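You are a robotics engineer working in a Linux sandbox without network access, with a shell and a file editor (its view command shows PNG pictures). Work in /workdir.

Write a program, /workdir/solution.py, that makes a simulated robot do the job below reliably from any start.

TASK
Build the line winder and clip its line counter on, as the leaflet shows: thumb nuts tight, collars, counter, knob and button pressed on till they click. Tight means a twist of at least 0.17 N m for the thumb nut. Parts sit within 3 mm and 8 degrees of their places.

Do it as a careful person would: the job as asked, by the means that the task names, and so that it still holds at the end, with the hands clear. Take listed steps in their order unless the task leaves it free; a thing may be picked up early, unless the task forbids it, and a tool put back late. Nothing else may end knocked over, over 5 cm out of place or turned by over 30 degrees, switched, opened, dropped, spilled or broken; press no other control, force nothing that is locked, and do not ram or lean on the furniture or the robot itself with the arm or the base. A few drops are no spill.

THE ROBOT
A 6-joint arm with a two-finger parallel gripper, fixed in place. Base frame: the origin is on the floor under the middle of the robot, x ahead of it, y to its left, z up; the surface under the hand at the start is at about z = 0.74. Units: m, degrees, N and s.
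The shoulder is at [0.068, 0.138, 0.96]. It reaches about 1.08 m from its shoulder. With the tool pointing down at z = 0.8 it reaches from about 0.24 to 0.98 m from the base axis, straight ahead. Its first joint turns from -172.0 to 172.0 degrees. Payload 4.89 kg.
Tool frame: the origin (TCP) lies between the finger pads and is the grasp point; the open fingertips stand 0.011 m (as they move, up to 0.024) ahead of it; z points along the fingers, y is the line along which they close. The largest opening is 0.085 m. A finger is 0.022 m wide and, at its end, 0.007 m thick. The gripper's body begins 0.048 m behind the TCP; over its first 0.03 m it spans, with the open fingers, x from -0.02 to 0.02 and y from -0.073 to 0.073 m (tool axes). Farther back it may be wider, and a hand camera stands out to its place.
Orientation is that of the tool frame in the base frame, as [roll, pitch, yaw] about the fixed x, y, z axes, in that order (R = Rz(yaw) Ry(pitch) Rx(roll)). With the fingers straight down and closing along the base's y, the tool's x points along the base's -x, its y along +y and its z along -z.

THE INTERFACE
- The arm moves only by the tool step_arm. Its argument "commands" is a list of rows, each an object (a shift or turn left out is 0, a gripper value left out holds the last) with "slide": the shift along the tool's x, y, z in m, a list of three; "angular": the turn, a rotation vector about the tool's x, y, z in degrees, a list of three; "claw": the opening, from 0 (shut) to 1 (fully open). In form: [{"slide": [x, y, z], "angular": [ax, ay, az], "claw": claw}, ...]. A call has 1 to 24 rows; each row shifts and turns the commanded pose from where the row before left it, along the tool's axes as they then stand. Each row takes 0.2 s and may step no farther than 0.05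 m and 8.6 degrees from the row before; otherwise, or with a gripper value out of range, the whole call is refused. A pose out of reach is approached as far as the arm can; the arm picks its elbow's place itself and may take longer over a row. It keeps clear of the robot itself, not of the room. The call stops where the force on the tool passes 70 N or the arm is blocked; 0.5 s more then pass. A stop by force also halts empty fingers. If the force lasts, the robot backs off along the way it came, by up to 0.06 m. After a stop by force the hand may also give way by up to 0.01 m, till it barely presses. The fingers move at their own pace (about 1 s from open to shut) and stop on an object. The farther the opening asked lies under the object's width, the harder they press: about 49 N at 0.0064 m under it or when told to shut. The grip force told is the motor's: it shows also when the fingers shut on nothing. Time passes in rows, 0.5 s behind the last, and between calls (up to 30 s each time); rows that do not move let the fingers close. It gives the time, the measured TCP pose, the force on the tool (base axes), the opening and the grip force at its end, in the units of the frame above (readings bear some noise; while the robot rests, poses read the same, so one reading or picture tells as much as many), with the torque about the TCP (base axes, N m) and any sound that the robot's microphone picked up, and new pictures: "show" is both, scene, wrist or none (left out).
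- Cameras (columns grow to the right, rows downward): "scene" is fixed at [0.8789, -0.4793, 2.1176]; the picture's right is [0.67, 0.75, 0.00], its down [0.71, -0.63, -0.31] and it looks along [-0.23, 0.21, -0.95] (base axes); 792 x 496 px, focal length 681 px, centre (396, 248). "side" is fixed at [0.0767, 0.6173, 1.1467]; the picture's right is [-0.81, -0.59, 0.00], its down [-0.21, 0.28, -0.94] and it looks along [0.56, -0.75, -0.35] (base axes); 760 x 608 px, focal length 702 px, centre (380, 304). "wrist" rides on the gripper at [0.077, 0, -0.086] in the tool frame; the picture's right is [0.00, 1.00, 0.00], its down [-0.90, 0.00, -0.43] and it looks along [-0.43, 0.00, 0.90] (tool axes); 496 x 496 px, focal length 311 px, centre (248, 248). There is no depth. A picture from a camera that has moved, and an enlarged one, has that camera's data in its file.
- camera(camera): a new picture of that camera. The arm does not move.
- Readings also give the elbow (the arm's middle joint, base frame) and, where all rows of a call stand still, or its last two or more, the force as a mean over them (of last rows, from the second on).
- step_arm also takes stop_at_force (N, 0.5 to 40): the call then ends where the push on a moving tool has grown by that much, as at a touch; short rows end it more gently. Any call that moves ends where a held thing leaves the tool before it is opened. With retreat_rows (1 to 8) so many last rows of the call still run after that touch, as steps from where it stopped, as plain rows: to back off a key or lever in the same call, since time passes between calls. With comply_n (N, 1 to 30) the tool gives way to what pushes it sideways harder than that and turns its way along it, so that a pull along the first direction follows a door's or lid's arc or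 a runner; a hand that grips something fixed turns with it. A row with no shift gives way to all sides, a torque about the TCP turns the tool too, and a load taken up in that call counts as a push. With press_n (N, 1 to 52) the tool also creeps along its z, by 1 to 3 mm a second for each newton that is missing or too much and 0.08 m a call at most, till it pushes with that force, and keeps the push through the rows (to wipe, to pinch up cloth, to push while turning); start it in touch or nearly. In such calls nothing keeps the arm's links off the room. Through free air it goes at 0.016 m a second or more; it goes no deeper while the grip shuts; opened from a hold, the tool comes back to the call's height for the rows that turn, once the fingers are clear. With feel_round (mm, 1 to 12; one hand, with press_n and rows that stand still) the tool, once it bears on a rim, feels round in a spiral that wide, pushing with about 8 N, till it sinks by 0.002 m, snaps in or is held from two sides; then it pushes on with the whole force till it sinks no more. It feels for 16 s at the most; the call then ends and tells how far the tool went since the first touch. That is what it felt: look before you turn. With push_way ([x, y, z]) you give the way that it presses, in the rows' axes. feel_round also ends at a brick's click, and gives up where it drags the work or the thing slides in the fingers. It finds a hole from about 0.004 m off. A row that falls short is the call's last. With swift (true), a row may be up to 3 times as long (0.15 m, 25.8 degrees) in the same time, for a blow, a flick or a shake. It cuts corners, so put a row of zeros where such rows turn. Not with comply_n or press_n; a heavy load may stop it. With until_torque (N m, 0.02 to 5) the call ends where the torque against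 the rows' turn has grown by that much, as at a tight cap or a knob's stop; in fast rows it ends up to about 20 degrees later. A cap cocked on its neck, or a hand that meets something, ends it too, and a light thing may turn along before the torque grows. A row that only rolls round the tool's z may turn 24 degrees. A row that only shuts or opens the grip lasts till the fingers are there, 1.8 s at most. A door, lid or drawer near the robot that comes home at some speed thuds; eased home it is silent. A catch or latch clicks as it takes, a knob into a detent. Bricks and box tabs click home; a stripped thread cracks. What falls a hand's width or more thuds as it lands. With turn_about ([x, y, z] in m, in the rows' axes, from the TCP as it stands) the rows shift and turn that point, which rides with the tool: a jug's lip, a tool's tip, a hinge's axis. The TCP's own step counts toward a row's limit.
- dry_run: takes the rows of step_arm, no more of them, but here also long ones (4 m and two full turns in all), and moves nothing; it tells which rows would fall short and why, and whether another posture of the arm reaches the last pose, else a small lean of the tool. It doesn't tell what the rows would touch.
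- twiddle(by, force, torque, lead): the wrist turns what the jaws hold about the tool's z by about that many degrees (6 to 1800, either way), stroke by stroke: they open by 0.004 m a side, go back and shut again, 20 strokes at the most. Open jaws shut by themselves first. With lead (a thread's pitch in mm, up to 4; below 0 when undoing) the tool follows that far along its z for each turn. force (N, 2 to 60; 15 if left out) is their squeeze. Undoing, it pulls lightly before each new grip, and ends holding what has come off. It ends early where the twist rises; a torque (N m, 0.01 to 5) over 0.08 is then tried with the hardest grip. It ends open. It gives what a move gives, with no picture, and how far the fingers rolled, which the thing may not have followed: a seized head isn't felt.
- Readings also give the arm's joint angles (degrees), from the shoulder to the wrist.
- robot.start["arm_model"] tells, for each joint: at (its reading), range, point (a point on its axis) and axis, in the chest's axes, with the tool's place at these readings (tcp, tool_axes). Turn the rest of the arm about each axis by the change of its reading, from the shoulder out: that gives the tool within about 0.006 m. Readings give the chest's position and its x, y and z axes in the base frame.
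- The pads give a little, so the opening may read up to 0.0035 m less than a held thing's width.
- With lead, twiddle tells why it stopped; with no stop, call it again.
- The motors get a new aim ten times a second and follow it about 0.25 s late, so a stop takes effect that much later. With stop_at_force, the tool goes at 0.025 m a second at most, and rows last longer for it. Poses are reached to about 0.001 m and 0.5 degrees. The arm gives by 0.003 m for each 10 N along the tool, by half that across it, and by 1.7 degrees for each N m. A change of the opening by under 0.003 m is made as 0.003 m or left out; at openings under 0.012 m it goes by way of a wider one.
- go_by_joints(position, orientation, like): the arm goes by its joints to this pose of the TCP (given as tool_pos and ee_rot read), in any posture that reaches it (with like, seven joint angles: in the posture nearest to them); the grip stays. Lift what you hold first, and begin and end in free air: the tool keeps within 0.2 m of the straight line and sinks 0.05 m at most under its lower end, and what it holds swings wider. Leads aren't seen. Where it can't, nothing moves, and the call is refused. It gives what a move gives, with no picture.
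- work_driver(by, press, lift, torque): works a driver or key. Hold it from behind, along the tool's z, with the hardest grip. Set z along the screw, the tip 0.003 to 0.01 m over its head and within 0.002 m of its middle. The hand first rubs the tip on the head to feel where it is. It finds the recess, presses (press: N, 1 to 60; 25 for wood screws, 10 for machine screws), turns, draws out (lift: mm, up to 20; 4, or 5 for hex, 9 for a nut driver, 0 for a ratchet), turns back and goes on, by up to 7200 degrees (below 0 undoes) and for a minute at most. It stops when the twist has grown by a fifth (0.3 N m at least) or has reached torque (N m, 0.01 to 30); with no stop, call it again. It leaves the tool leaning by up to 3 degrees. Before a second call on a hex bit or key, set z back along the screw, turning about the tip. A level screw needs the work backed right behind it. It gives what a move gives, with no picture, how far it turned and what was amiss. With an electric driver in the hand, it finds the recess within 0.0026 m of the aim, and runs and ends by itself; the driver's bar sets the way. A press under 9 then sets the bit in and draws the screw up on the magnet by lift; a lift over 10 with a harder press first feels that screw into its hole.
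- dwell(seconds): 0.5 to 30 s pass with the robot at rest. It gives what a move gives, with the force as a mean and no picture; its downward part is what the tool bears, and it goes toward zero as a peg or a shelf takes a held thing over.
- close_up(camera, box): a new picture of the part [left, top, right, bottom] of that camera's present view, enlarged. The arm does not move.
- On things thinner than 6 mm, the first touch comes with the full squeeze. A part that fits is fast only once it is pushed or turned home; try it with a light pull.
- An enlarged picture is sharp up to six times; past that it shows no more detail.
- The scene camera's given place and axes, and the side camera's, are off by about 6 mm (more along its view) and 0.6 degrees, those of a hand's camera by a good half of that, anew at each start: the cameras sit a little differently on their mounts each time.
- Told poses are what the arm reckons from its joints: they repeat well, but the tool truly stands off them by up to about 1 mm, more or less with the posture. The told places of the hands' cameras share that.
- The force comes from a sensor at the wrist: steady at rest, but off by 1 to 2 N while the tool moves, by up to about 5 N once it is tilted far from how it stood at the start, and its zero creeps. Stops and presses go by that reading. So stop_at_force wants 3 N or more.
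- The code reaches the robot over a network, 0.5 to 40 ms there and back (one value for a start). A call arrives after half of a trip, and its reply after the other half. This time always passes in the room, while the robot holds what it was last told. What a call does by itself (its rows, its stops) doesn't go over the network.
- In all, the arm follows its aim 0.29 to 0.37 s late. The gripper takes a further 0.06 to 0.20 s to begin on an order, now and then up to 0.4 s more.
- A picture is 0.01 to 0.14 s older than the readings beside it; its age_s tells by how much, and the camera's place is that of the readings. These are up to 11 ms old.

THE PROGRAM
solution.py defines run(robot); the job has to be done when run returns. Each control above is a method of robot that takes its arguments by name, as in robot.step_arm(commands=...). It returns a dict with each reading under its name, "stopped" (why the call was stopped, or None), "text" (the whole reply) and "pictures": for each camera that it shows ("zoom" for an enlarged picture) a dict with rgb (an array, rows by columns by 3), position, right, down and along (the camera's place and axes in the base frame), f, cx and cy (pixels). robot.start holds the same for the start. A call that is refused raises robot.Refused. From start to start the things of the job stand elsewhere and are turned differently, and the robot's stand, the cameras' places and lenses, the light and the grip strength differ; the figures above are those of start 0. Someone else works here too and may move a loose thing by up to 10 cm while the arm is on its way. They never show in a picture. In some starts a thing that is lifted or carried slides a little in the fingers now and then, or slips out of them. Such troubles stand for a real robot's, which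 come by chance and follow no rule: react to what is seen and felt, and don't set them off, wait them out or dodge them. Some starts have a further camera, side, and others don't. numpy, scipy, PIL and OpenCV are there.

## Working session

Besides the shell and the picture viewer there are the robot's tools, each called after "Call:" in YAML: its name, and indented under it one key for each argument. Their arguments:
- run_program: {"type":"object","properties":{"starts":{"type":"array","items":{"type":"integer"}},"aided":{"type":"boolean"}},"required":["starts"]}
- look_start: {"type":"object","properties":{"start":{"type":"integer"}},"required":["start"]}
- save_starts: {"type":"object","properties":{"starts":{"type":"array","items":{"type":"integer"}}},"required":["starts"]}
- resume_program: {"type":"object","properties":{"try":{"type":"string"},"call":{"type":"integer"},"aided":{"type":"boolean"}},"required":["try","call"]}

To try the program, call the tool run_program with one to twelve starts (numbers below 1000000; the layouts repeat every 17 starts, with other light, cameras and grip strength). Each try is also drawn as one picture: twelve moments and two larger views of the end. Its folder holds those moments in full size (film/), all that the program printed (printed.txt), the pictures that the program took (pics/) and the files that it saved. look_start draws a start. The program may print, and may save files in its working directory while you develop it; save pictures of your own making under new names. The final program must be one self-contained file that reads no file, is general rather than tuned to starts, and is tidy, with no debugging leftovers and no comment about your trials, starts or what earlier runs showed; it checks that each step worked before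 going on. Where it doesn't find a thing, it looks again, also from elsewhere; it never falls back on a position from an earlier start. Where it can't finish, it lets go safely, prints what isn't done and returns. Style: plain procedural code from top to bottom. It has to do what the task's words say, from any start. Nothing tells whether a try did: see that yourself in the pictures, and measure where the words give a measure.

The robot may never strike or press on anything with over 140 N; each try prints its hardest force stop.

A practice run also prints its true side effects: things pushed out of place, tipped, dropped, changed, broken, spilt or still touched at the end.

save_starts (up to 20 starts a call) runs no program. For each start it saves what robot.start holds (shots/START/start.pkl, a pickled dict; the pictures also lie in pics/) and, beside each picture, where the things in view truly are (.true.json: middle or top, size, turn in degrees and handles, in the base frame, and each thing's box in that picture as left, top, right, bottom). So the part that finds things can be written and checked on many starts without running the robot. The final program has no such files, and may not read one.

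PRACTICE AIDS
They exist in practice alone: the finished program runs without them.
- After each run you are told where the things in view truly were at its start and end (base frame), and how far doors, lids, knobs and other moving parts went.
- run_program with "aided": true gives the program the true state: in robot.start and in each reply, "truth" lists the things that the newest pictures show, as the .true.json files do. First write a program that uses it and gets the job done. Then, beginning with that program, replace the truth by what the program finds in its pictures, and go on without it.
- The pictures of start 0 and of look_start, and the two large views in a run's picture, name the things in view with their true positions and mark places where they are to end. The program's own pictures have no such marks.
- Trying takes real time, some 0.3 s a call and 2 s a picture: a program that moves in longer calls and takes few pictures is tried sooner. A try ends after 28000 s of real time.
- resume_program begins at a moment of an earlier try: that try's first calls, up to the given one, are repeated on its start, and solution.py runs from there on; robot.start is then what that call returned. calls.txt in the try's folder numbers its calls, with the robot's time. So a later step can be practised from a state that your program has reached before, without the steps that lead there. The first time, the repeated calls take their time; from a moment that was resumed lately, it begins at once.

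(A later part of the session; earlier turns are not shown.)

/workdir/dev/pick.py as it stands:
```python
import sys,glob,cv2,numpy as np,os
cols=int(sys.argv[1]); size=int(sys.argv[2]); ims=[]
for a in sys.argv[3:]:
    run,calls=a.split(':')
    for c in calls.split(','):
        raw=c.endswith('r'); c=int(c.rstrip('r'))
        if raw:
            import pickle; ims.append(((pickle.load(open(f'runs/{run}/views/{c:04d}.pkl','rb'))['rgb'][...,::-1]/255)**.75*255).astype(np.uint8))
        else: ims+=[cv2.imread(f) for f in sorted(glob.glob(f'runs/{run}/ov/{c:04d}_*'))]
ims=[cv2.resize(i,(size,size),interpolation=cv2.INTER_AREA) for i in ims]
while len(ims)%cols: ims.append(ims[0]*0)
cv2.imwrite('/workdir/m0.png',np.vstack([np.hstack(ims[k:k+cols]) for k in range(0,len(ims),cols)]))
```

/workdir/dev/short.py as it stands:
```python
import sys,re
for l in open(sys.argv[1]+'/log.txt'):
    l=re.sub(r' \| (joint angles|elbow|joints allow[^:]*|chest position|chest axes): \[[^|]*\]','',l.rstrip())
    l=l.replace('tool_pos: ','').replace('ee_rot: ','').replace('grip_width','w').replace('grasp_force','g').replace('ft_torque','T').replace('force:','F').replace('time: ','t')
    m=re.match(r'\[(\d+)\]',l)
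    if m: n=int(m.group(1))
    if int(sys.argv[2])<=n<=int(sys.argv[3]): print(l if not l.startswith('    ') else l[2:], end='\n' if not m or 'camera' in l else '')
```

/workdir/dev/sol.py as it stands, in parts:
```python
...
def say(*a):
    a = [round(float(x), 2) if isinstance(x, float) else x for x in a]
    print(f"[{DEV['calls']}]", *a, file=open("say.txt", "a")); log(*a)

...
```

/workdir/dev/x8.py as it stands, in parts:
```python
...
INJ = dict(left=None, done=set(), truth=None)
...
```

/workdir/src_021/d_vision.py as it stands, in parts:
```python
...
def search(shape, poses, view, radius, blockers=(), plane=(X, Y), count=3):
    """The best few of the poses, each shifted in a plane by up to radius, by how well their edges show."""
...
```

Call:
run_program:
  starts: [80,81,82,83,84,85]
  aided: true

```text
start 80: the program ran to its end; ended at 2012 s after 1192 calls; force stops 2, the hardest at 102 N; side effects: sp nut3 on the floor; picture: runs/021_start80/film.png
truly, at the start (base frame, m): axle upright middle [0.498, 0.588, 0.777], turned 122.0 degrees; brake hub middle [0.955, 0.041, 0.768], turned 45.0 degrees; felt washer middle [0.989, 0.007, 0.764], turned 45.0 degrees; braid spool middle [0.885, 0.076, 0.79], turned 45.0 degrees; brass spacer middle [0.904, -0.005, 0.756], turned 45.0 degrees; drive disc middle [0.368, 0.347, 0.769], turned -45.0 degrees; empty take-up spool middle [0.324, 0.434, 0.773], turned -45.0 degrees; counter rail middle [0.729, -0.008, 0.752], turned 118.0 degrees; counter shoe middle [0.563, 0.072, 0.751], turned 87.0 degrees; line guide middle [0.41, 0.455, 0.779], turned -45.0 degrees; tool block middle [0.31, 0.304, 0.747], turned -161.0 degrees; axle collar middle [0.94, -0.04, 0.759],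 turned 45.0 degrees; shaft collar middle [0.405, 0.384, 0.757], turned -45.0 degrees; clip-on line counter middle [0.644, -0.03, 0.758], turned -41.0 degrees; thumb nut middle [0.405, 0.082, 0.747], turned -164.0 degrees; thumb nut middle [0.746, 0.129, 0.747], turned -85.0 degrees
truly, at the end (base frame, m): axle upright middle [0.637, 0.272, 0.787], turned 86.0 degrees; brake hub middle [0.609, 0.299, 0.808], turned -135.0 degrees; felt washer middle [0.616, 0.292, 0.808], turned -135.0 degrees; braid spool middle [0.638, 0.27, 0.807], turned -135.0 degrees; brass spacer middle [0.664, 0.244, 0.807], turned 45.0 degrees; drive disc middle [0.516, 0.339, 0.788], turned -45.0 degrees; empty take-up spool middle [0.494, 0.317, 0.787], turned -45.0 degrees; counter rail middle [0.608, 0.169, 0.762], turned 135.0 degrees; counter shoe middle [0.603, 0.164, 0.775], turned -45.0 degrees; line guide middle [0.555, 0.294, 0.758], turned -45.0 degrees; tool block middle [0.595, 0.368, 0.819], turned 147.0 degrees; axle collar middle [0.676, 0.232, 0.808], turned 45.0 degrees; shaft collar middle [0.469, 0.292, 0.788], turned 135.0 degrees; clip-on line counter middle [0.609, 0.169, 0.804], turned -45.0 degrees; thumb nut middle [0.561, 0.267, 0.765], turned -123.0 degrees; thumb nut middle [0.646, 0.132, 0.771], turned -106.0 degrees
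STUCK the thumb nut 2 was not found
STUCK the arm was stopped on its way: stopped in row 20: the force on the tool passed its limit at 75 N (the readings are from after the stop); the commanded pose is now the measured one
STUCK the arm was stopped on its way: stopped in row 8: the force on the tool passed its limit at 102 N (the readings are from after the stop); the commanded pose is now the measured one
STUCK the jog button can't be gripped where it lies
mounted 16

start 81: the program ran to its end; ended at 1987 s after 1093 calls; force stops 0; side effects: none; picture: runs/021_start81/film.png
truly, at the start (base frame, m): axle upright middle [0.47, 0.548, 0.777], turned 135.0 degrees; brake hub middle [0.99, 0.077, 0.768], turned 45.0 degrees; felt washer middle [1.024, 0.043, 0.764], turned 45.0 degrees; braid spool middle [0.921, 0.112, 0.79], turned 45.0 degrees; brass spacer middle [0.94, 0.031, 0.756], turned 45.0 degrees; drive disc middle [0.404, 0.383, 0.769], turned -45.0 degrees; empty take-up spool middle [0.359, 0.47, 0.773], turned -45.0 degrees; counter rail middle [0.847, -0.046, 0.752], turned -4.0 degrees; counter shoe middle [0.745, 0.063, 0.751], turned 58.0 degrees; line guide middle [0.445, 0.491, 0.779], turned -45.0 degrees; tool block middle [0.347, 0.281, 0.747], turned -70.0 degrees; axle collar middle [0.975, -0.005, 0.759], turned 45.0 degrees; shaft collar middle [0.44, 0.419, 0.757], turned -45.0 degrees; clip-on line counter middle [0.699, 0.139, 0.768], turned 22.0 degrees; thumb nut middle [0.623, 0.025, 0.747], turned -73.0 degrees; thumb nut middle [0.689, -0.03, 0.747], turned 76.0 degrees
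truly, at the end (base frame, m): axle upright middle [0.672, 0.307, 0.787], turned -163.0 degrees; brake hub middle [1.031, 0.12, 0.749], turned -107.0 degrees; felt washer middle [0.709, 0.267, 0.754], turned -56.0 degrees; braid spool middle [0.672, 0.307, 0.807], turned 45.0 degrees; brass spacer middle [0.697, 0.282, 0.807], turned 45.0 degrees; drive disc middle [0.551, 0.375, 0.788], turned -45.0 degrees; empty take-up spool middle [0.528, 0.352, 0.787], turned -45.0 degrees; counter rail middle [0.689, 0.224, 0.761], turned 4.0 degrees; counter shoe middle [0.745, 0.063, 0.751], turned 58.0 degrees; line guide middle [0.549, 0.291, 0.783], turned -47.0 degrees; tool block middle [0.606, 0.43, 0.819], turned 135.0 degrees; axle collar middle [0.712, 0.267, 0.808], turned 45.0 degrees; shaft collar middle [0.504, 0.328, 0.788], turned -45.0 degrees; clip-on line counter middle [0.699, 0.139, 0.768], turned 22.0 degrees; thumb nut middle [0.623, 0.025, 0.747], turned -73.0 degrees; thumb nut middle [0.689, -0.03, 0.747], turned 76.0 degrees
STUCK the thumb nut 1 can't be gripped where it lies
STUCK the brake hub was not found
STUCK the felt washer can't be gripped where it lies
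STUCK the brass spacer can't be gripped where it lies
STUCK the counter rail can't be gripped where it lies
mounted 11

start 82: the program ran to its end; ended at 2483 s after 1538 calls; force stops 0; side effects: none; picture: runs/021_start82/film.png
truly, at the start (base frame, m): axle upright middle [0.41, 0.701, 0.777], turned 136.0 degrees; brake hub middle [0.919, 0.218, 0.768], turned 45.0 degrees; felt washer middle [0.953, 0.184, 0.764], turned 45.0 degrees; braid spool middle [0.85, 0.253, 0.79], turned 45.0 degrees; brass spacer middle [0.869, 0.172, 0.756], turned 45.0 degrees; drive disc middle [0.333, 0.524, 0.769], turned -45.0 degrees; empty take-up spool middle [0.288, 0.611, 0.773], turned -45.0 degrees; counter rail middle [0.589, 0.194, 0.752], turned 99.0 degrees; counter shoe middle [0.815, 0.112, 0.751], turned -15.0 degrees; line guide middle [0.375, 0.632, 0.779], turned -45.0 degrees; tool block middle [0.35, 0.428, 0.747], turned 126.0 degrees; axle collar middle [0.904, 0.137, 0.759], turned 45.0 degrees; shaft collar middle [0.37, 0.561, 0.757], turned -45.0 degrees; clip-on line counter middle [0.746, 0.071, 0.758], turned 149.0 degrees; thumb nut middle [0.398, 0.285, 0.747], turned -104.0 degrees; thumb nut middle [0.719, 0.31, 0.747], turned 3.0 degrees
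truly, at the end (base frame, m): axle upright middle [0.602, 0.448, 0.787], turned -141.0 degrees; brake hub middle [1.342, 0.189, 0.749], turned -149.0 degrees; felt washer middle [0.579, 0.472, 0.808], turned 45.0 degrees; braid spool middle [0.601, 0.45, 0.807], turned -135.0 degrees; brass spacer middle [0.626, 0.424, 0.807], turned -135.0 degrees; drive disc middle [0.481, 0.516, 0.788], turned 135.0 degrees; empty take-up spool middle [0.458, 0.493, 0.787], turned -45.0 degrees; counter rail middle [0.568, 0.086, 0.751], turned -91.0 degrees; counter shoe middle [0.815, 0.112, 0.751], turned -15.0 degrees; line guide middle [0.478, 0.433, 0.783], turned -45.0 degrees; tool block middle [0.535, 0.571, 0.819], turned 135.0 degrees; axle collar middle [0.642, 0.408, 0.808], turned 45.0 degrees; shaft collar middle [0.433, 0.469, 0.788], turned -45.0 degrees; clip-on line counter middle [0.746, 0.071, 0.758], turned 149.0 degrees; thumb nut middle [0.526, 0.444, 0.765], turned -33.0 degrees; thumb nut middle [0.817, 0.379, 0.75], turned 106.0 degrees
STUCK the brake hub was not found
STUCK the brass spacer can't be gripped where it lies
STUCK the counter rail would not go on
STUCK the speed knob would not go on
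mounted 12

start 83: the program ran to its end; ended at 2139 s after 1372 calls; force stops 0; side effects: none; picture: runs/021_start83/film.png
truly, at the start (base frame, m): axle upright middle [0.62, 0.154, 0.777], turned 90.0 degrees; brake hub middle [0.654, -0.546, 0.768], turned 0.0 degrees; felt washer middle [0.654, -0.594, 0.764], turned 0.0 degrees; braid spool middle [0.63, -0.472, 0.79], turned 0.0 degrees; brass spacer middle [0.586, -0.543, 0.756], turned 0.0 degrees; drive disc middle [0.456, 0.085, 0.769], turned -90.0 degrees; empty take-up spool middle [0.486, 0.178, 0.773], turned -90.0 degrees; counter rail middle [0.545, -0.354, 0.752], turned -24.0 degrees; counter shoe middle [0.368, -0.611, 0.751], turned -38.0 degrees; line guide middle [0.562, 0.132, 0.779], turned -90.0 degrees; tool block middle [0.376, -0.231, 0.747], turned -55.0 degrees; axle collar middle [0.586, -0.593, 0.759], turned 0.0 degrees; shaft collar middle [0.508, 0.085, 0.757], turned -90.0 degrees; clip-on line counter middle [0.25, -0.388, 0.758], turned 84.0 degrees; thumb nut middle [0.351, -0.123, 0.747], turned -82.0 degrees; thumb nut middle [0.585, 0.044, 0.747], turned 80.0 degrees
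truly, at the end (base frame, m): 
STUCK the thumb nut 1 can't be gripped where it lies
STUCK the brass spacer can't be gripped where it lies
STUCK the line guide can't be gripped where it lies
mounted 17

start 84: the program ran to its end; ended at 1615 s after 1008 calls; force stops 0; side effects: none; picture: runs/021_start84/film.png
truly, at the start (base frame, m): axle upright middle [0.62, 0.054, 0.777], turned 90.0 degrees; brake hub middle [0.654, -0.646, 0.768], turned 0.0 degrees; felt washer middle [0.654, -0.694, 0.764], turned 0.0 degrees; braid spool middle [0.63, -0.572, 0.79], turned 0.0 degrees; brass spacer middle [0.586, -0.643, 0.756], turned 0.0 degrees; drive disc middle [0.456, -0.015, 0.769], turned -90.0 degrees; empty take-up spool middle [0.486, 0.078, 0.773], turned -90.0 degrees; counter rail middle [0.288, -0.336, 0.752], turned -7.0 degrees; counter shoe middle [0.68, -0.436, 0.751], turned 15.0 degrees; line guide middle [0.562, 0.032, 0.779], turned -90.0 degrees; tool block middle [0.601, -0.055, 0.747], turned 33.0 degrees; axle collar middle [0.586, -0.693, 0.759], turned 0.0 degrees; shaft collar middle [0.508, -0.015, 0.757], turned -90.0 degrees; clip-on line counter middle [0.733, -0.689, 0.758], turned -142.0 degrees; thumb nut middle [0.544, -0.455, 0.747], turned -75.0 degrees; thumb nut middle [0.35, -0.471, 0.747], turned 0.0 degrees
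truly, at the end (base frame, m): axle upright middle [0.649, -0.019, 0.771], turned 11.0 degrees; brake hub middle [0.654, -0.646, 0.768], turned 0.0 degrees; felt washer middle [0.654, -0.694, 0.764], turned 0.0 degrees; braid spool middle [0.63, -0.572, 0.79], turned 0.0 degrees; brass spacer middle [0.586, -0.643, 0.756], turned 0.0 degrees; drive disc middle [0.555, -0.125, 0.788], turned -90.0 degrees; empty take-up spool middle [0.523, -0.125, 0.787], turned -90.0 degrees; counter rail middle [0.5, -0.311, 0.762], turned -90.0 degrees; counter shoe middle [0.492, -0.311, 0.775], turned -90.0 degrees; line guide middle [0.541, 0.044, 0.75], turned 83.0 degrees; tool block middle [0.632, -0.125, 0.819], turned -91.0 degrees; axle collar middle [0.586, -0.693, 0.759], turned 0.0 degrees; shaft collar middle [0.488, -0.125, 0.788], turned -90.0 degrees; clip-on line counter middle [0.501, -0.311, 0.804], turned -90.0 degrees; thumb nut middle [0.544, -0.455, 0.747], turned -75.0 degrees; thumb nut middle [0.5, -0.363, 0.771], turned -79.0 degrees
STUCK the axle upright was not found
STUCK the line guide can't be gripped where it lies
mounted 11

start 85: the program ran to its end; ended at 2144 s after 1191 calls; force stops 0; side effects: none; picture: runs/021_start85/film.png
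truly, at the start (base frame, m): axle upright middle [0.629, 0.211, 0.777], turned 85.0 degrees; brake hub middle [0.654, -0.496, 0.768], turned 0.0 degrees; felt washer middle [0.654, -0.544, 0.764], turned 0.0 degrees; braid spool middle [0.63, -0.422, 0.79], turned 0.0 degrees; brass spacer middle [0.586, -0.493, 0.756], turned 0.0 degrees; drive disc middle [0.456, 0.135, 0.769], turned -90.0 degrees; empty take-up spool middle [0.486, 0.228, 0.773], turned -90.0 degrees; counter rail middle [0.44, -0.479, 0.752], turned -130.0 degrees; counter shoe middle [0.844, -0.407, 0.751], turned 25.0 degrees; line guide middle [0.562, 0.182, 0.779], turned -90.0 degrees; tool block middle [0.609, 0.11, 0.747], turned -90.0 degrees; axle collar middle [0.586, -0.543, 0.759], turned 0.0 degrees; shaft collar middle [0.508, 0.135, 0.757], turned -90.0 degrees; clip-on line counter middle [0.367, -0.263, 0.758], turned 121.0 degrees; thumb nut middle [0.365, 0.155, 0.747], turned -165.0 degrees; thumb nut middle [0.642, -0.301, 0.747], turned -132.0 degrees
truly, at the end (base frame, m): axle upright middle [0.592, -0.109, 0.787], turned 168.0 degrees; brake hub middle [0.592, -0.07, 0.807], turned 180.0 degrees; felt washer middle [0.592, -0.08, 0.808], turned 0.0 degrees; braid spool middle [0.592, -0.111, 0.807], turned 180.0 degrees; brass spacer middle [0.592, -0.147, 0.808], turned 180.0 degrees; drive disc middle [0.555, 0.025, 0.788], turned -90.0 degrees; empty take-up spool middle [0.2, -0.045, 0.768], turned 27.0 degrees; counter rail middle [0.533, -0.172, 0.761], turned -89.0 degrees; counter shoe middle [0.844, -0.407, 0.751], turned 25.0 degrees; line guide middle [0.538, -0.027, 0.758], turned -81.0 degrees; tool block middle [0.632, 0.025, 0.819], turned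 -90.0 degrees; axle collar middle [0.592, -0.165, 0.808], turned 180.0 degrees; shaft collar middle [0.504, 0.223, 0.757], turned 83.0 degrees; clip-on line counter middle [0.367, -0.263, 0.758], turned 121.0 degrees; thumb nut middle [0.536, -0.058, 0.765], turned 166.0 degrees; thumb nut middle [0.635, -0.292, 0.747], turned -124.0 degrees
STUCK the take-up spool was not found
STUCK the shaft collar can't be gripped where it lies
STUCK the counter rail can't be gripped where it lies
STUCK the line guide can't be gripped where it lies
STUCK the jog button would not go on
mounted 11
```

```bash
cd /workdir && cat > dev/drops.py <<'E'
import sys,re,glob
for d in sorted(glob.glob(f'runs/{sys.argv[1]}_start*')):
    ev=[]; print('==',d[-2:])
    for l in open(d+'/say.txt'):
        m=re.match(r'\[(\d+)\] (.*)',l)
        if not m: continue
        n,t=int(m.group(1)),m.group(2)
        v=lambda: ','.join(str(round(float(x))) for x in re.findall(r'-?\d+\.?\d*',t[t.index('['):t.index(']')]))
        if t.startswith('INJECT'): ev.append(f'{n} INJ({v()})')
        elif t.startswith('LOST') and not (ev and ev[-1].startswith(f'{n} INJ')): ev.append(f'{n} LOST')
        elif t.startswith('made out'): ev.append(f"{n} mo {re.search(r'fit (\S+)',t).group(1)}({v()})")
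        elif t.startswith('gripped'): ev.append('g')
        elif t.startswith('forget') and ev and 'INJ' not in ev[-1]: ev.append('f')
        elif t.startswith('DONE') or t.startswith('STUCK'):
            if t.startswith('STUCK') or len(sys.argv)>2 and len(ev)>int(sys.argv[2]): print(n,t[:24].split(' Stuck')[0],'|',' '.join(ev)[:330])
            ev=[]
E
python3 dev/drops.py 021 6
```

```text
== 80
280 STUCK thumb nut 2 | g 199 INJ(-37,66,131) 211 mo 0.44(-88,135,23) 215 mo 0.39(68,-133,20) 221 mo 0.44(-14,255,14) 225 mo 0.46(-160,334,12) 234 mo 0.32(-88,137,15) 245 mo 0.42(-13,254,12) 271 mo 0.37(73,544,15)
350 DONE brake hub 589.2 cpu | g 291 INJ(80,-347,130) 300 mo 0.79(80,-404,14) g g 320 LOST g
735 DONE counter rail 1101.4 | g 684 INJ(-91,-224,90) 694 mo 1.02(-113,-291,0) g 703 LOST f 716 mo 1.02(-122,-287,0) g
765 STUCK thumb nut 3 | g 743 INJ(-60,-34,139) 753 mo 0.71(-10,-46,14) g
884 DONE thumb nut 4 1391.7  | g 785 INJ(-72,-133,77) 801 mo 0.32(76,46,24) 808 mo 0.79(-36,-215,14) g f 832 mo 0.74(-271,55,0) g
1114 STUCK tool block | g 984 INJ(59,75,121) 993 mo 0.54(-85,42,39) g f 1014 mo 0.53(-100,35,23) f 1026 mo 0.59(-85,42,48) f 1040 mo 0.49(-88,37,28) 1046 mo 0.37(-19,266,39) 1050 mo 0.46(-107,285,34) 1059 mo 0.76(-69,323,23) f 1072 mo 0.49(22,526,37) 1078 mo 0.37(-141,200,41) 1082 mo 0.39(-67,214,26) 1091 mo 0.30(-57,305,17) 1095 mo 0.77(-67,320,18) f 
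1180 STUCK jog button | g 1171 INJ(39,69,120) 1180 mo 0.85(-39,78,11)
== 81
140 DONE axle upright 374.3  | g 59 INJ(46,72,170) 68 mo 0.27(-106,28,43) 80 mo 0.19(-126,238,64) 84 mo 0.24(-68,179,97) 92 mo 0.22(111,22,109) 96 mo 0.23(126,-17,49) 102 mo 0.36(-142,279,72) 108 mo 0.24(-136,216,78) 120 mo 0.81(67,228,1) g
162 STUCK thumb nut 1 | g 152 INJ(-37,22,85) 162 mo 0.90(-108,169,12)
513 STUCK brake hub | g 415 INJ(70,-284,130) 427 mo 0.59(-11,-417,50) f 440 mo 0.60(-11,-416,50) f 454 mo 0.41(-8,-441,27) 500 mo 0.45(39,518,35) 504 mo 0.32(48,529,31)
544 STUCK felt washer | g 528 INJ(19,-103,96) 544 mo 0.56(80,22,14)
688 STUCK brass spacer | g 594 INJ(14,-413,70) g g f 631 mo 0.95(-248,-123,10) g f 666 mo 0.28(38,-63,18) 672 mo 0.37(-93,127,19) 680 mo 0.40(18,-59,28) 688 mo 0.51(-79,48,19)
873 STUCK counter rail | g 863 INJ(-72,-124,110) 873 mo 0.89(-28,-100,21)
1085 DONE jog button 1967.3 c | g 1015 INJ(13,84,120) 1026 mo 0.30(26,66,36) 1032 mo 0.37(-16,254,12) 1039 mo 0.46(86,58,18) 1045 mo 0.46(-11,266,22) 1052 mo 0.93(28,83,71) g
== 82
517 DONE thumb nut 2 882.0 c | g 179 INJ(-38,79,130) 189 mo 0.81(-166,10,15) g g g g g g g 415 LOST f 428 mo 0.71(-263,-53,0) g
607 STUCK brake hub | g 528 INJ(73,-284,130) 540 mo 0.41(111,-374,34) 544 mo 0.40(19,-292,27) 555 mo 0.37(110,-389,46) 586 mo 0.33(73,534,40) 590 mo 0.49(39,520,35) 607 mo 0.36(-26,-583,28)
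722 DONE braid spool 1194.2  | g 661 LOST g 671 INJ(30,-156,92) 683 mo 0.92(29,-200,44) g 692 LOST f 704 mo 0.90(23,-183,44) g
790 STUCK brass spacer | g 732 INJ(19,-136,99) 742 mo 0.96(29,-164,9) g f 778 mo 0.58(-100,119,42) f 790 mo 0.60(-77,48,19)
1181 STUCK counter rail | g 1001 INJ(-73,-124,90) 1012 mo 0.42(23,-143,24) 1018 mo 0.43(108,-52,39) 1026 mo 0.93(-211,-124,10) g g g g g g g g g g g g g
1286 DONE tool block 2087.3 c | g 1193 INJ(-76,118,130) 1202 mo 0.39(54,46,56) 1206 mo 0.40(73,49,28) 1212 mo 0.44(-138,214,28) 1216 mo 0.47(-27,253,36) 1223 mo 0.23(84,-115,22) 1227 mo 0.34(-36,-2,40) 1233 mo 0.48(-11,268,24) 1237 mo 0.94(-78,176,12) g g g
1485 STUCK speed knob | g 1325 INJ(-219,181,96) 1337 mo 0.97(-278,186,10) f 1348 mo 1.00(-276,120,9) g g g g g g g g g g g g
== 83
108 STUCK thumb nut 1 | g 99 INJ(6,144,130) 108 mo 0.73(50,184,14)
295 DONE thumb nut 2 521.3 c | g 118 INJ(87,12,72) 132 mo 0.71(96,-38,25) g g g 218 LOST f 228 mo 0.77(-126,16,1) g
380 DONE brake hub 636.9 cpu | g 305 INJ(83,-381,130) 322 mo 0.58(-8,-417,45) f 336 mo 0.59(-8,-416,47) f 352 mo 0.38(-15,-584,28) 358 mo 0.97(82,-415,27) g
478 STUCK brass spacer | g 465 INJ(31,-303,94) 478 mo 1.00(20,-436,16)
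603 DONE drive disc 988.8 cp | g 532 LOST f 545 mo 0.96(-99,230,14) g 554 INJ(-126,179,90) 564 mo 1.00(-123,138,4) g g
817 DONE shaft collar 1295.2 | g 653 INJ(-137,105,78) 663 mo 0.77(-117,78,7) g g g 709 LOST f 721 mo 0.81(-143,128,7) g g 739 LOST f 752 mo 0.72(-241,62,7) g g g
1056 DONE thumb nut 3 1646.6  | g 870 INJ(-142,-104,62) 883 mo 0.73(-110,-69,14) g g g g g g g
1264 STUCK line guide | g 1231 INJ(-13,229,170) 1243 mo 0.49(-127,289,36) 1247 mo 0.49(-117,291,12) 1255 mo 0.38(-29,37,61) 1264 mo 0.52(-68,-15,24)
== 84
109 STUCK axle upright | g 63 INJ(41,40,170) 75 mo 0.28(-96,24,27) 79 mo 0.30(154,6,46)
589 DONE thumb nut 4 946.2 c | g 431 INJ(-64,-146,77) 443 mo 0.78(-77,-183,14) g g g g
796 STUCK line guide | g 786 INJ(-13,234,170) 796 mo 0.87(-21,304,4)
951 DONE speed knob 1541.2 c | g 809 INJ(13,125,125) 823 mo 0.53(-6,265,31) g g g f 863 mo 0.94(12,115,82) g g g
== 85
364 DONE thumb nut 2 756.4 c | g 178 INJ(87,12,72) 191 mo 0.34(-99,136,15) 204 mo 0.45(-88,134,21) 232 mo 0.84(74,453,12) g 241 LOST f 251 mo 0.81(130,393,14) g f 281 mo 0.74(-262,-340,4) g
797 STUCK take-up spool Stuc | g 738 INJ(-169,105,70) 749 mo 0.27(-64,29,56) 753 mo 0.27(-83,95,63) 765 mo 0.24(-47,263,49)
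818 STUCK shaft collar | g 807 INJ(-91,167,130) 818 mo 0.60(-120,214,10)
858 STUCK counter rail | g 832 INJ(-73,-81,76) 844 mo 0.94(-51,-92,21)
925 DONE tool block 1653.5 c | g 868 INJ(56,105,130) 879 mo 0.34(52,55,27) 883 mo 0.14(24,46,54) 890 mo 0.18(-126,209,18) 894 mo 0.54(-32,234,29) f 906 mo 1.05(33,187,0) g
948 STUCK line guide | g 936 INJ(-79,49,92) 948 mo 0.97(-66,47,16)
1013 DONE speed knob 1801.6 c | g 957 LOST f 970 mo 0.94(-31,-211,10) g 978 INJ(-61,-226,89) 988 mo 0.93(-31,-216,-1) g
1182 STUCK jog button | g 1026 INJ(13,85,119) 1037 mo 0.52(-69,113,36) g f 1056 mo 0.94(29,82,80) g g g g g g g g g g g
```

```bash
cd /workdir && cat > dev/mo.py <<'E'
import sys,glob,cv2,numpy as np,os
cols=int(sys.argv[1]); size=int(sys.argv[2]); ims=[]
for a in sys.argv[4:]:
    s,c=a.split(':'); f=sorted(glob.glob(f'runs/{sys.argv[3]}_start{s}/ov/{int(c):04d}_*'))[-1]
    im=cv2.resize(cv2.imread(f),(size,size),interpolation=cv2.INTER_AREA); cv2.putText(im,a,(4,size-6),0,0.5,(0,255,255),1); ims.append(im)
while len(ims)%cols: ims.append(ims[0]*0)
cv2.imwrite('/workdir/m0.png',np.vstack([np.hstack(ims[k:k+cols]) for k in range(0,len(ims),cols)]))
E
python3 dev/mo.py 5 310 021 80:1180 81:162 81:544 81:873 83:108 83:478 84:796 85:818 85:844 85:948 82:742 82:1026 82:1348 85:1056 80:993
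```

```text
(no output)
```

View /workdir/m0.png

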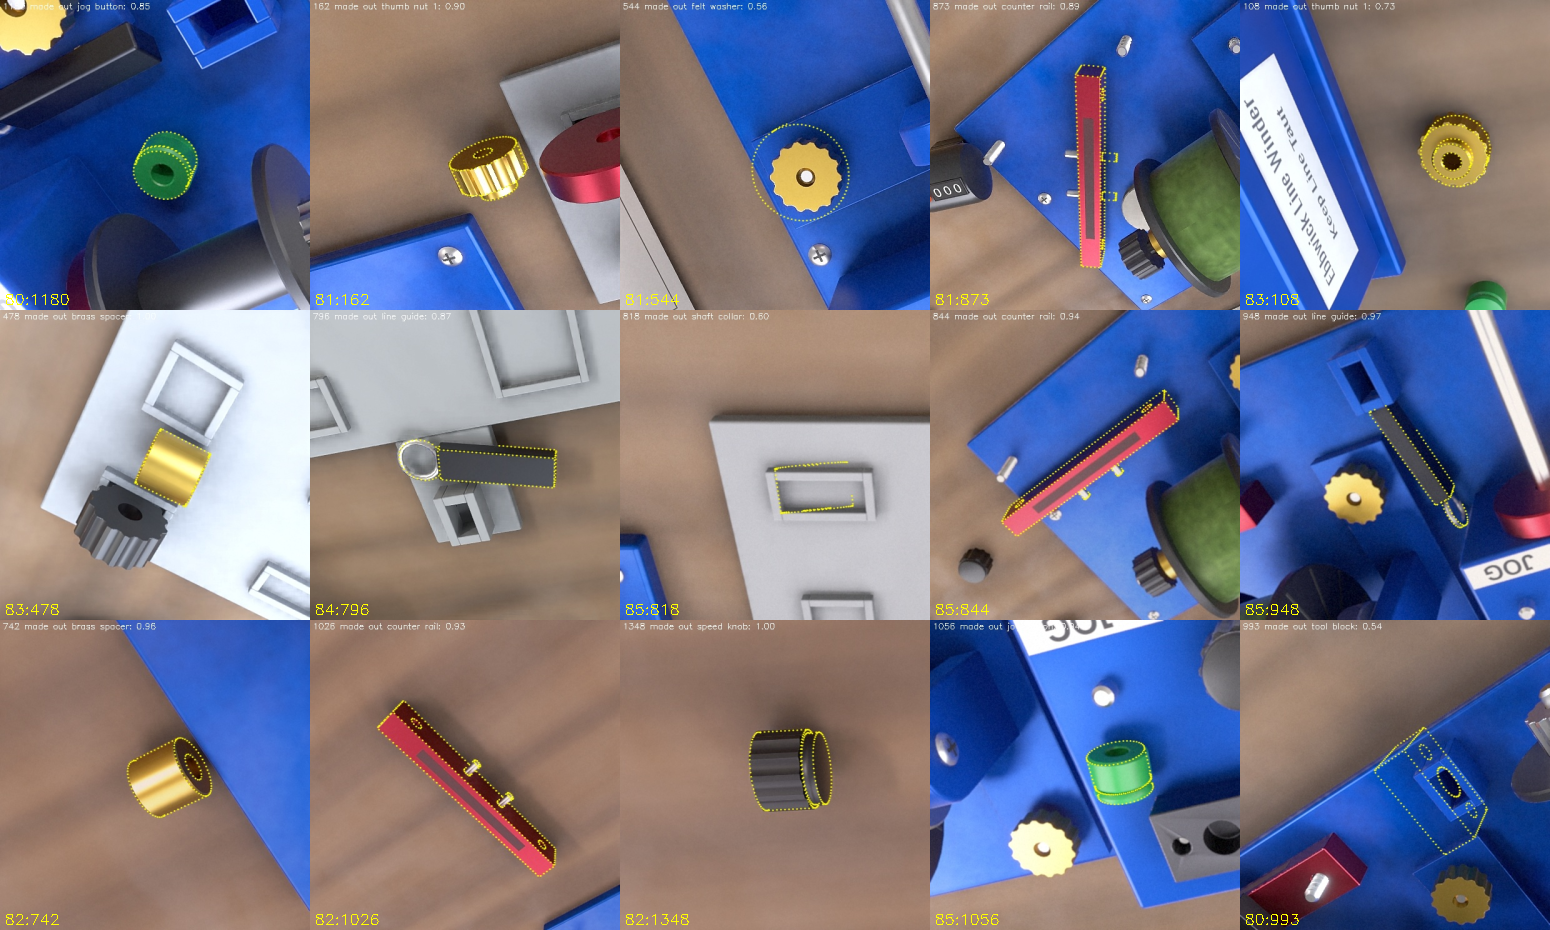

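```bash
cd /workdir && ls runs/021_start81/views | awk -F. '$1>415 && $1<436' | tr '\n' ' '; echo; ls runs/021_start84/views | awk -F. '$1>63 && $1<80' | tr '\n' ' '; echo; ls runs/021_start85/views | awk -F. '$1>738 && $1<750' | tr '\n' ' '; echo; ls runs/021_start80/views | awk -F. '$1>984 && $1<996 || $1>1100 && $1<1116' | tr '\n' ' '; echo; ls runs/021_start83/views | awk -F. '$1>1231 && $1<1243' | tr '\n' ' '; echo; python3 dev/short.py runs/021_start80 1108 1114 | grep -v truth | cut -c1-150;  grep -E "^\[(74[2-9]|75[0-9]|76[0-9])\]" runs/021_start82/say.txt | cut -c1-110
```

```text
0420.pkl 0421.pkl 0423.pkl 0425.pkl 0427.pkl 0430.pkl 0433.pkl 0434.pkl 
0068.pkl 0070.pkl 0073.pkl 0075.pkl 0077.pkl 0079.pkl 
0743.pkl 0745.pkl 0747.pkl 0749.pkl 
0989.pkl 0991.pkl 0993.pkl 1101.pkl 1102.pkl 1103.pkl 1104.pkl 1106.pkl 1108.pkl 1110.pkl 1112.pkl 
1236.pkl 1237.pkl 1239.pkl 1241.pkl 
[1108] close_up {'camera': 'wrist', 'box': [85, 112, 249, 276]}
## as sighted tool block fit 0.25 [ 46.37 519.95  11.44] [-62.87  73.17  64.63]
## made out tool block fit 0.41 [ 38.09 525.1   26.9 ] [ 66.3  132.   -84.03]
[1109] step_arm {'commands': 2}  t1850.1 | [0.2633, 0.655, 0.8898] | [179.9, 9.5, -114.2] | F [0.6, 0.0, -1.5] | T: [0.05, 0.05, 0.02] | w: 0.0853 | g
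[1110] close_up {'camera': 'wrist', 'box': [255, 117, 411, 273]}
[1111] step_arm {'commands': 4}  t1851.6 | [0.1625, 0.6994, 0.8897] | [-179.9, 9.4, -114.2] | F [0.4, 1.2, -1.0] | T: [-0.12, 0.04, 0.02] | w: 0.0853 
[1112] close_up {'camera': 'wrist', 'box': [83, 119, 239, 275]}
## as sighted tool block fit 0.27 [ 16.93 559.09  18.88] [ 60.63 -87.47 -81.23]
## made out tool block fit 0.51 [  7.47 544.71  14.36] [-28.39  49.44 -18.73]
[1113] step_arm {'commands': 1}  t1858.3 | [0.1626, 0.6994, 0.8898] | [-180.0, 9.4, -114.2] | F [0.6, 1.4, -1.2] | mean F [0.54, 1.35, -1.09] | T: [-0
[1114] step_arm {'commands': 10}  t1860.8 | [0.2195, 0.6924, 0.8631] | [153.3, -1.1, -89.7] | F [-3.1, -2.4, 2.0] | T: [0.02, 0.06, -0.06] | w: 0.0241
## STUCK tool block Stuck('the arm was stopped on its way: stopped in row 8: the force on the tool passed its limit at 102 N (the readings are from af
[742] as sighted brass spacer fit 0.41 [  28.   -162.95    9.25] [-0.26 -0.26 90.01]
[742] made out brass spacer fit 0.96 [  29.06 -163.68    8.96] [ -0.    -1.42 179.63]
[745] locate brass spacer fit 0.96 [-0.39 -0.41  0.  ] [ 0.01  0.01 -0.39]
[748] gripped brass spacer 19.6 19.7 [-0.9  0.5 -0.1] 48.9
[751] in hand brass spacer fit 0.99 [0.08 0.17 0.08] [-0.    0.59  0.02]
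[752] host brass spacer fit 0.96 [1.13 0.47 0.1 ] [ 0.    0.   -0.01]
[755] try 0 0 in 4.33 [-33.96   0.16   0.34] [ 0.1  -0.   -0.02] [-0.3  0.5 -1. ]
[756]    slid 0.3 [ 0.3 -0.3 -3. ]
[762]    slid -3.21 [ 0.5 -0.1 -0.5]
[764] pushed brass spacer -3.21 False
[766] seated brass spacer fit 0.06 [-0.14  0.71 -0.13] [-0.   -0.   -0.03]
[768] forget brass spacer
```

```bash
cd /workdir && python3 dev/pick.py 4 390 021_start81:420r,423r 021_start84:68r,70r 021_start85:743r 021_start80:989r 021_start83:1236r,1239r
```

```text
(no output)
```

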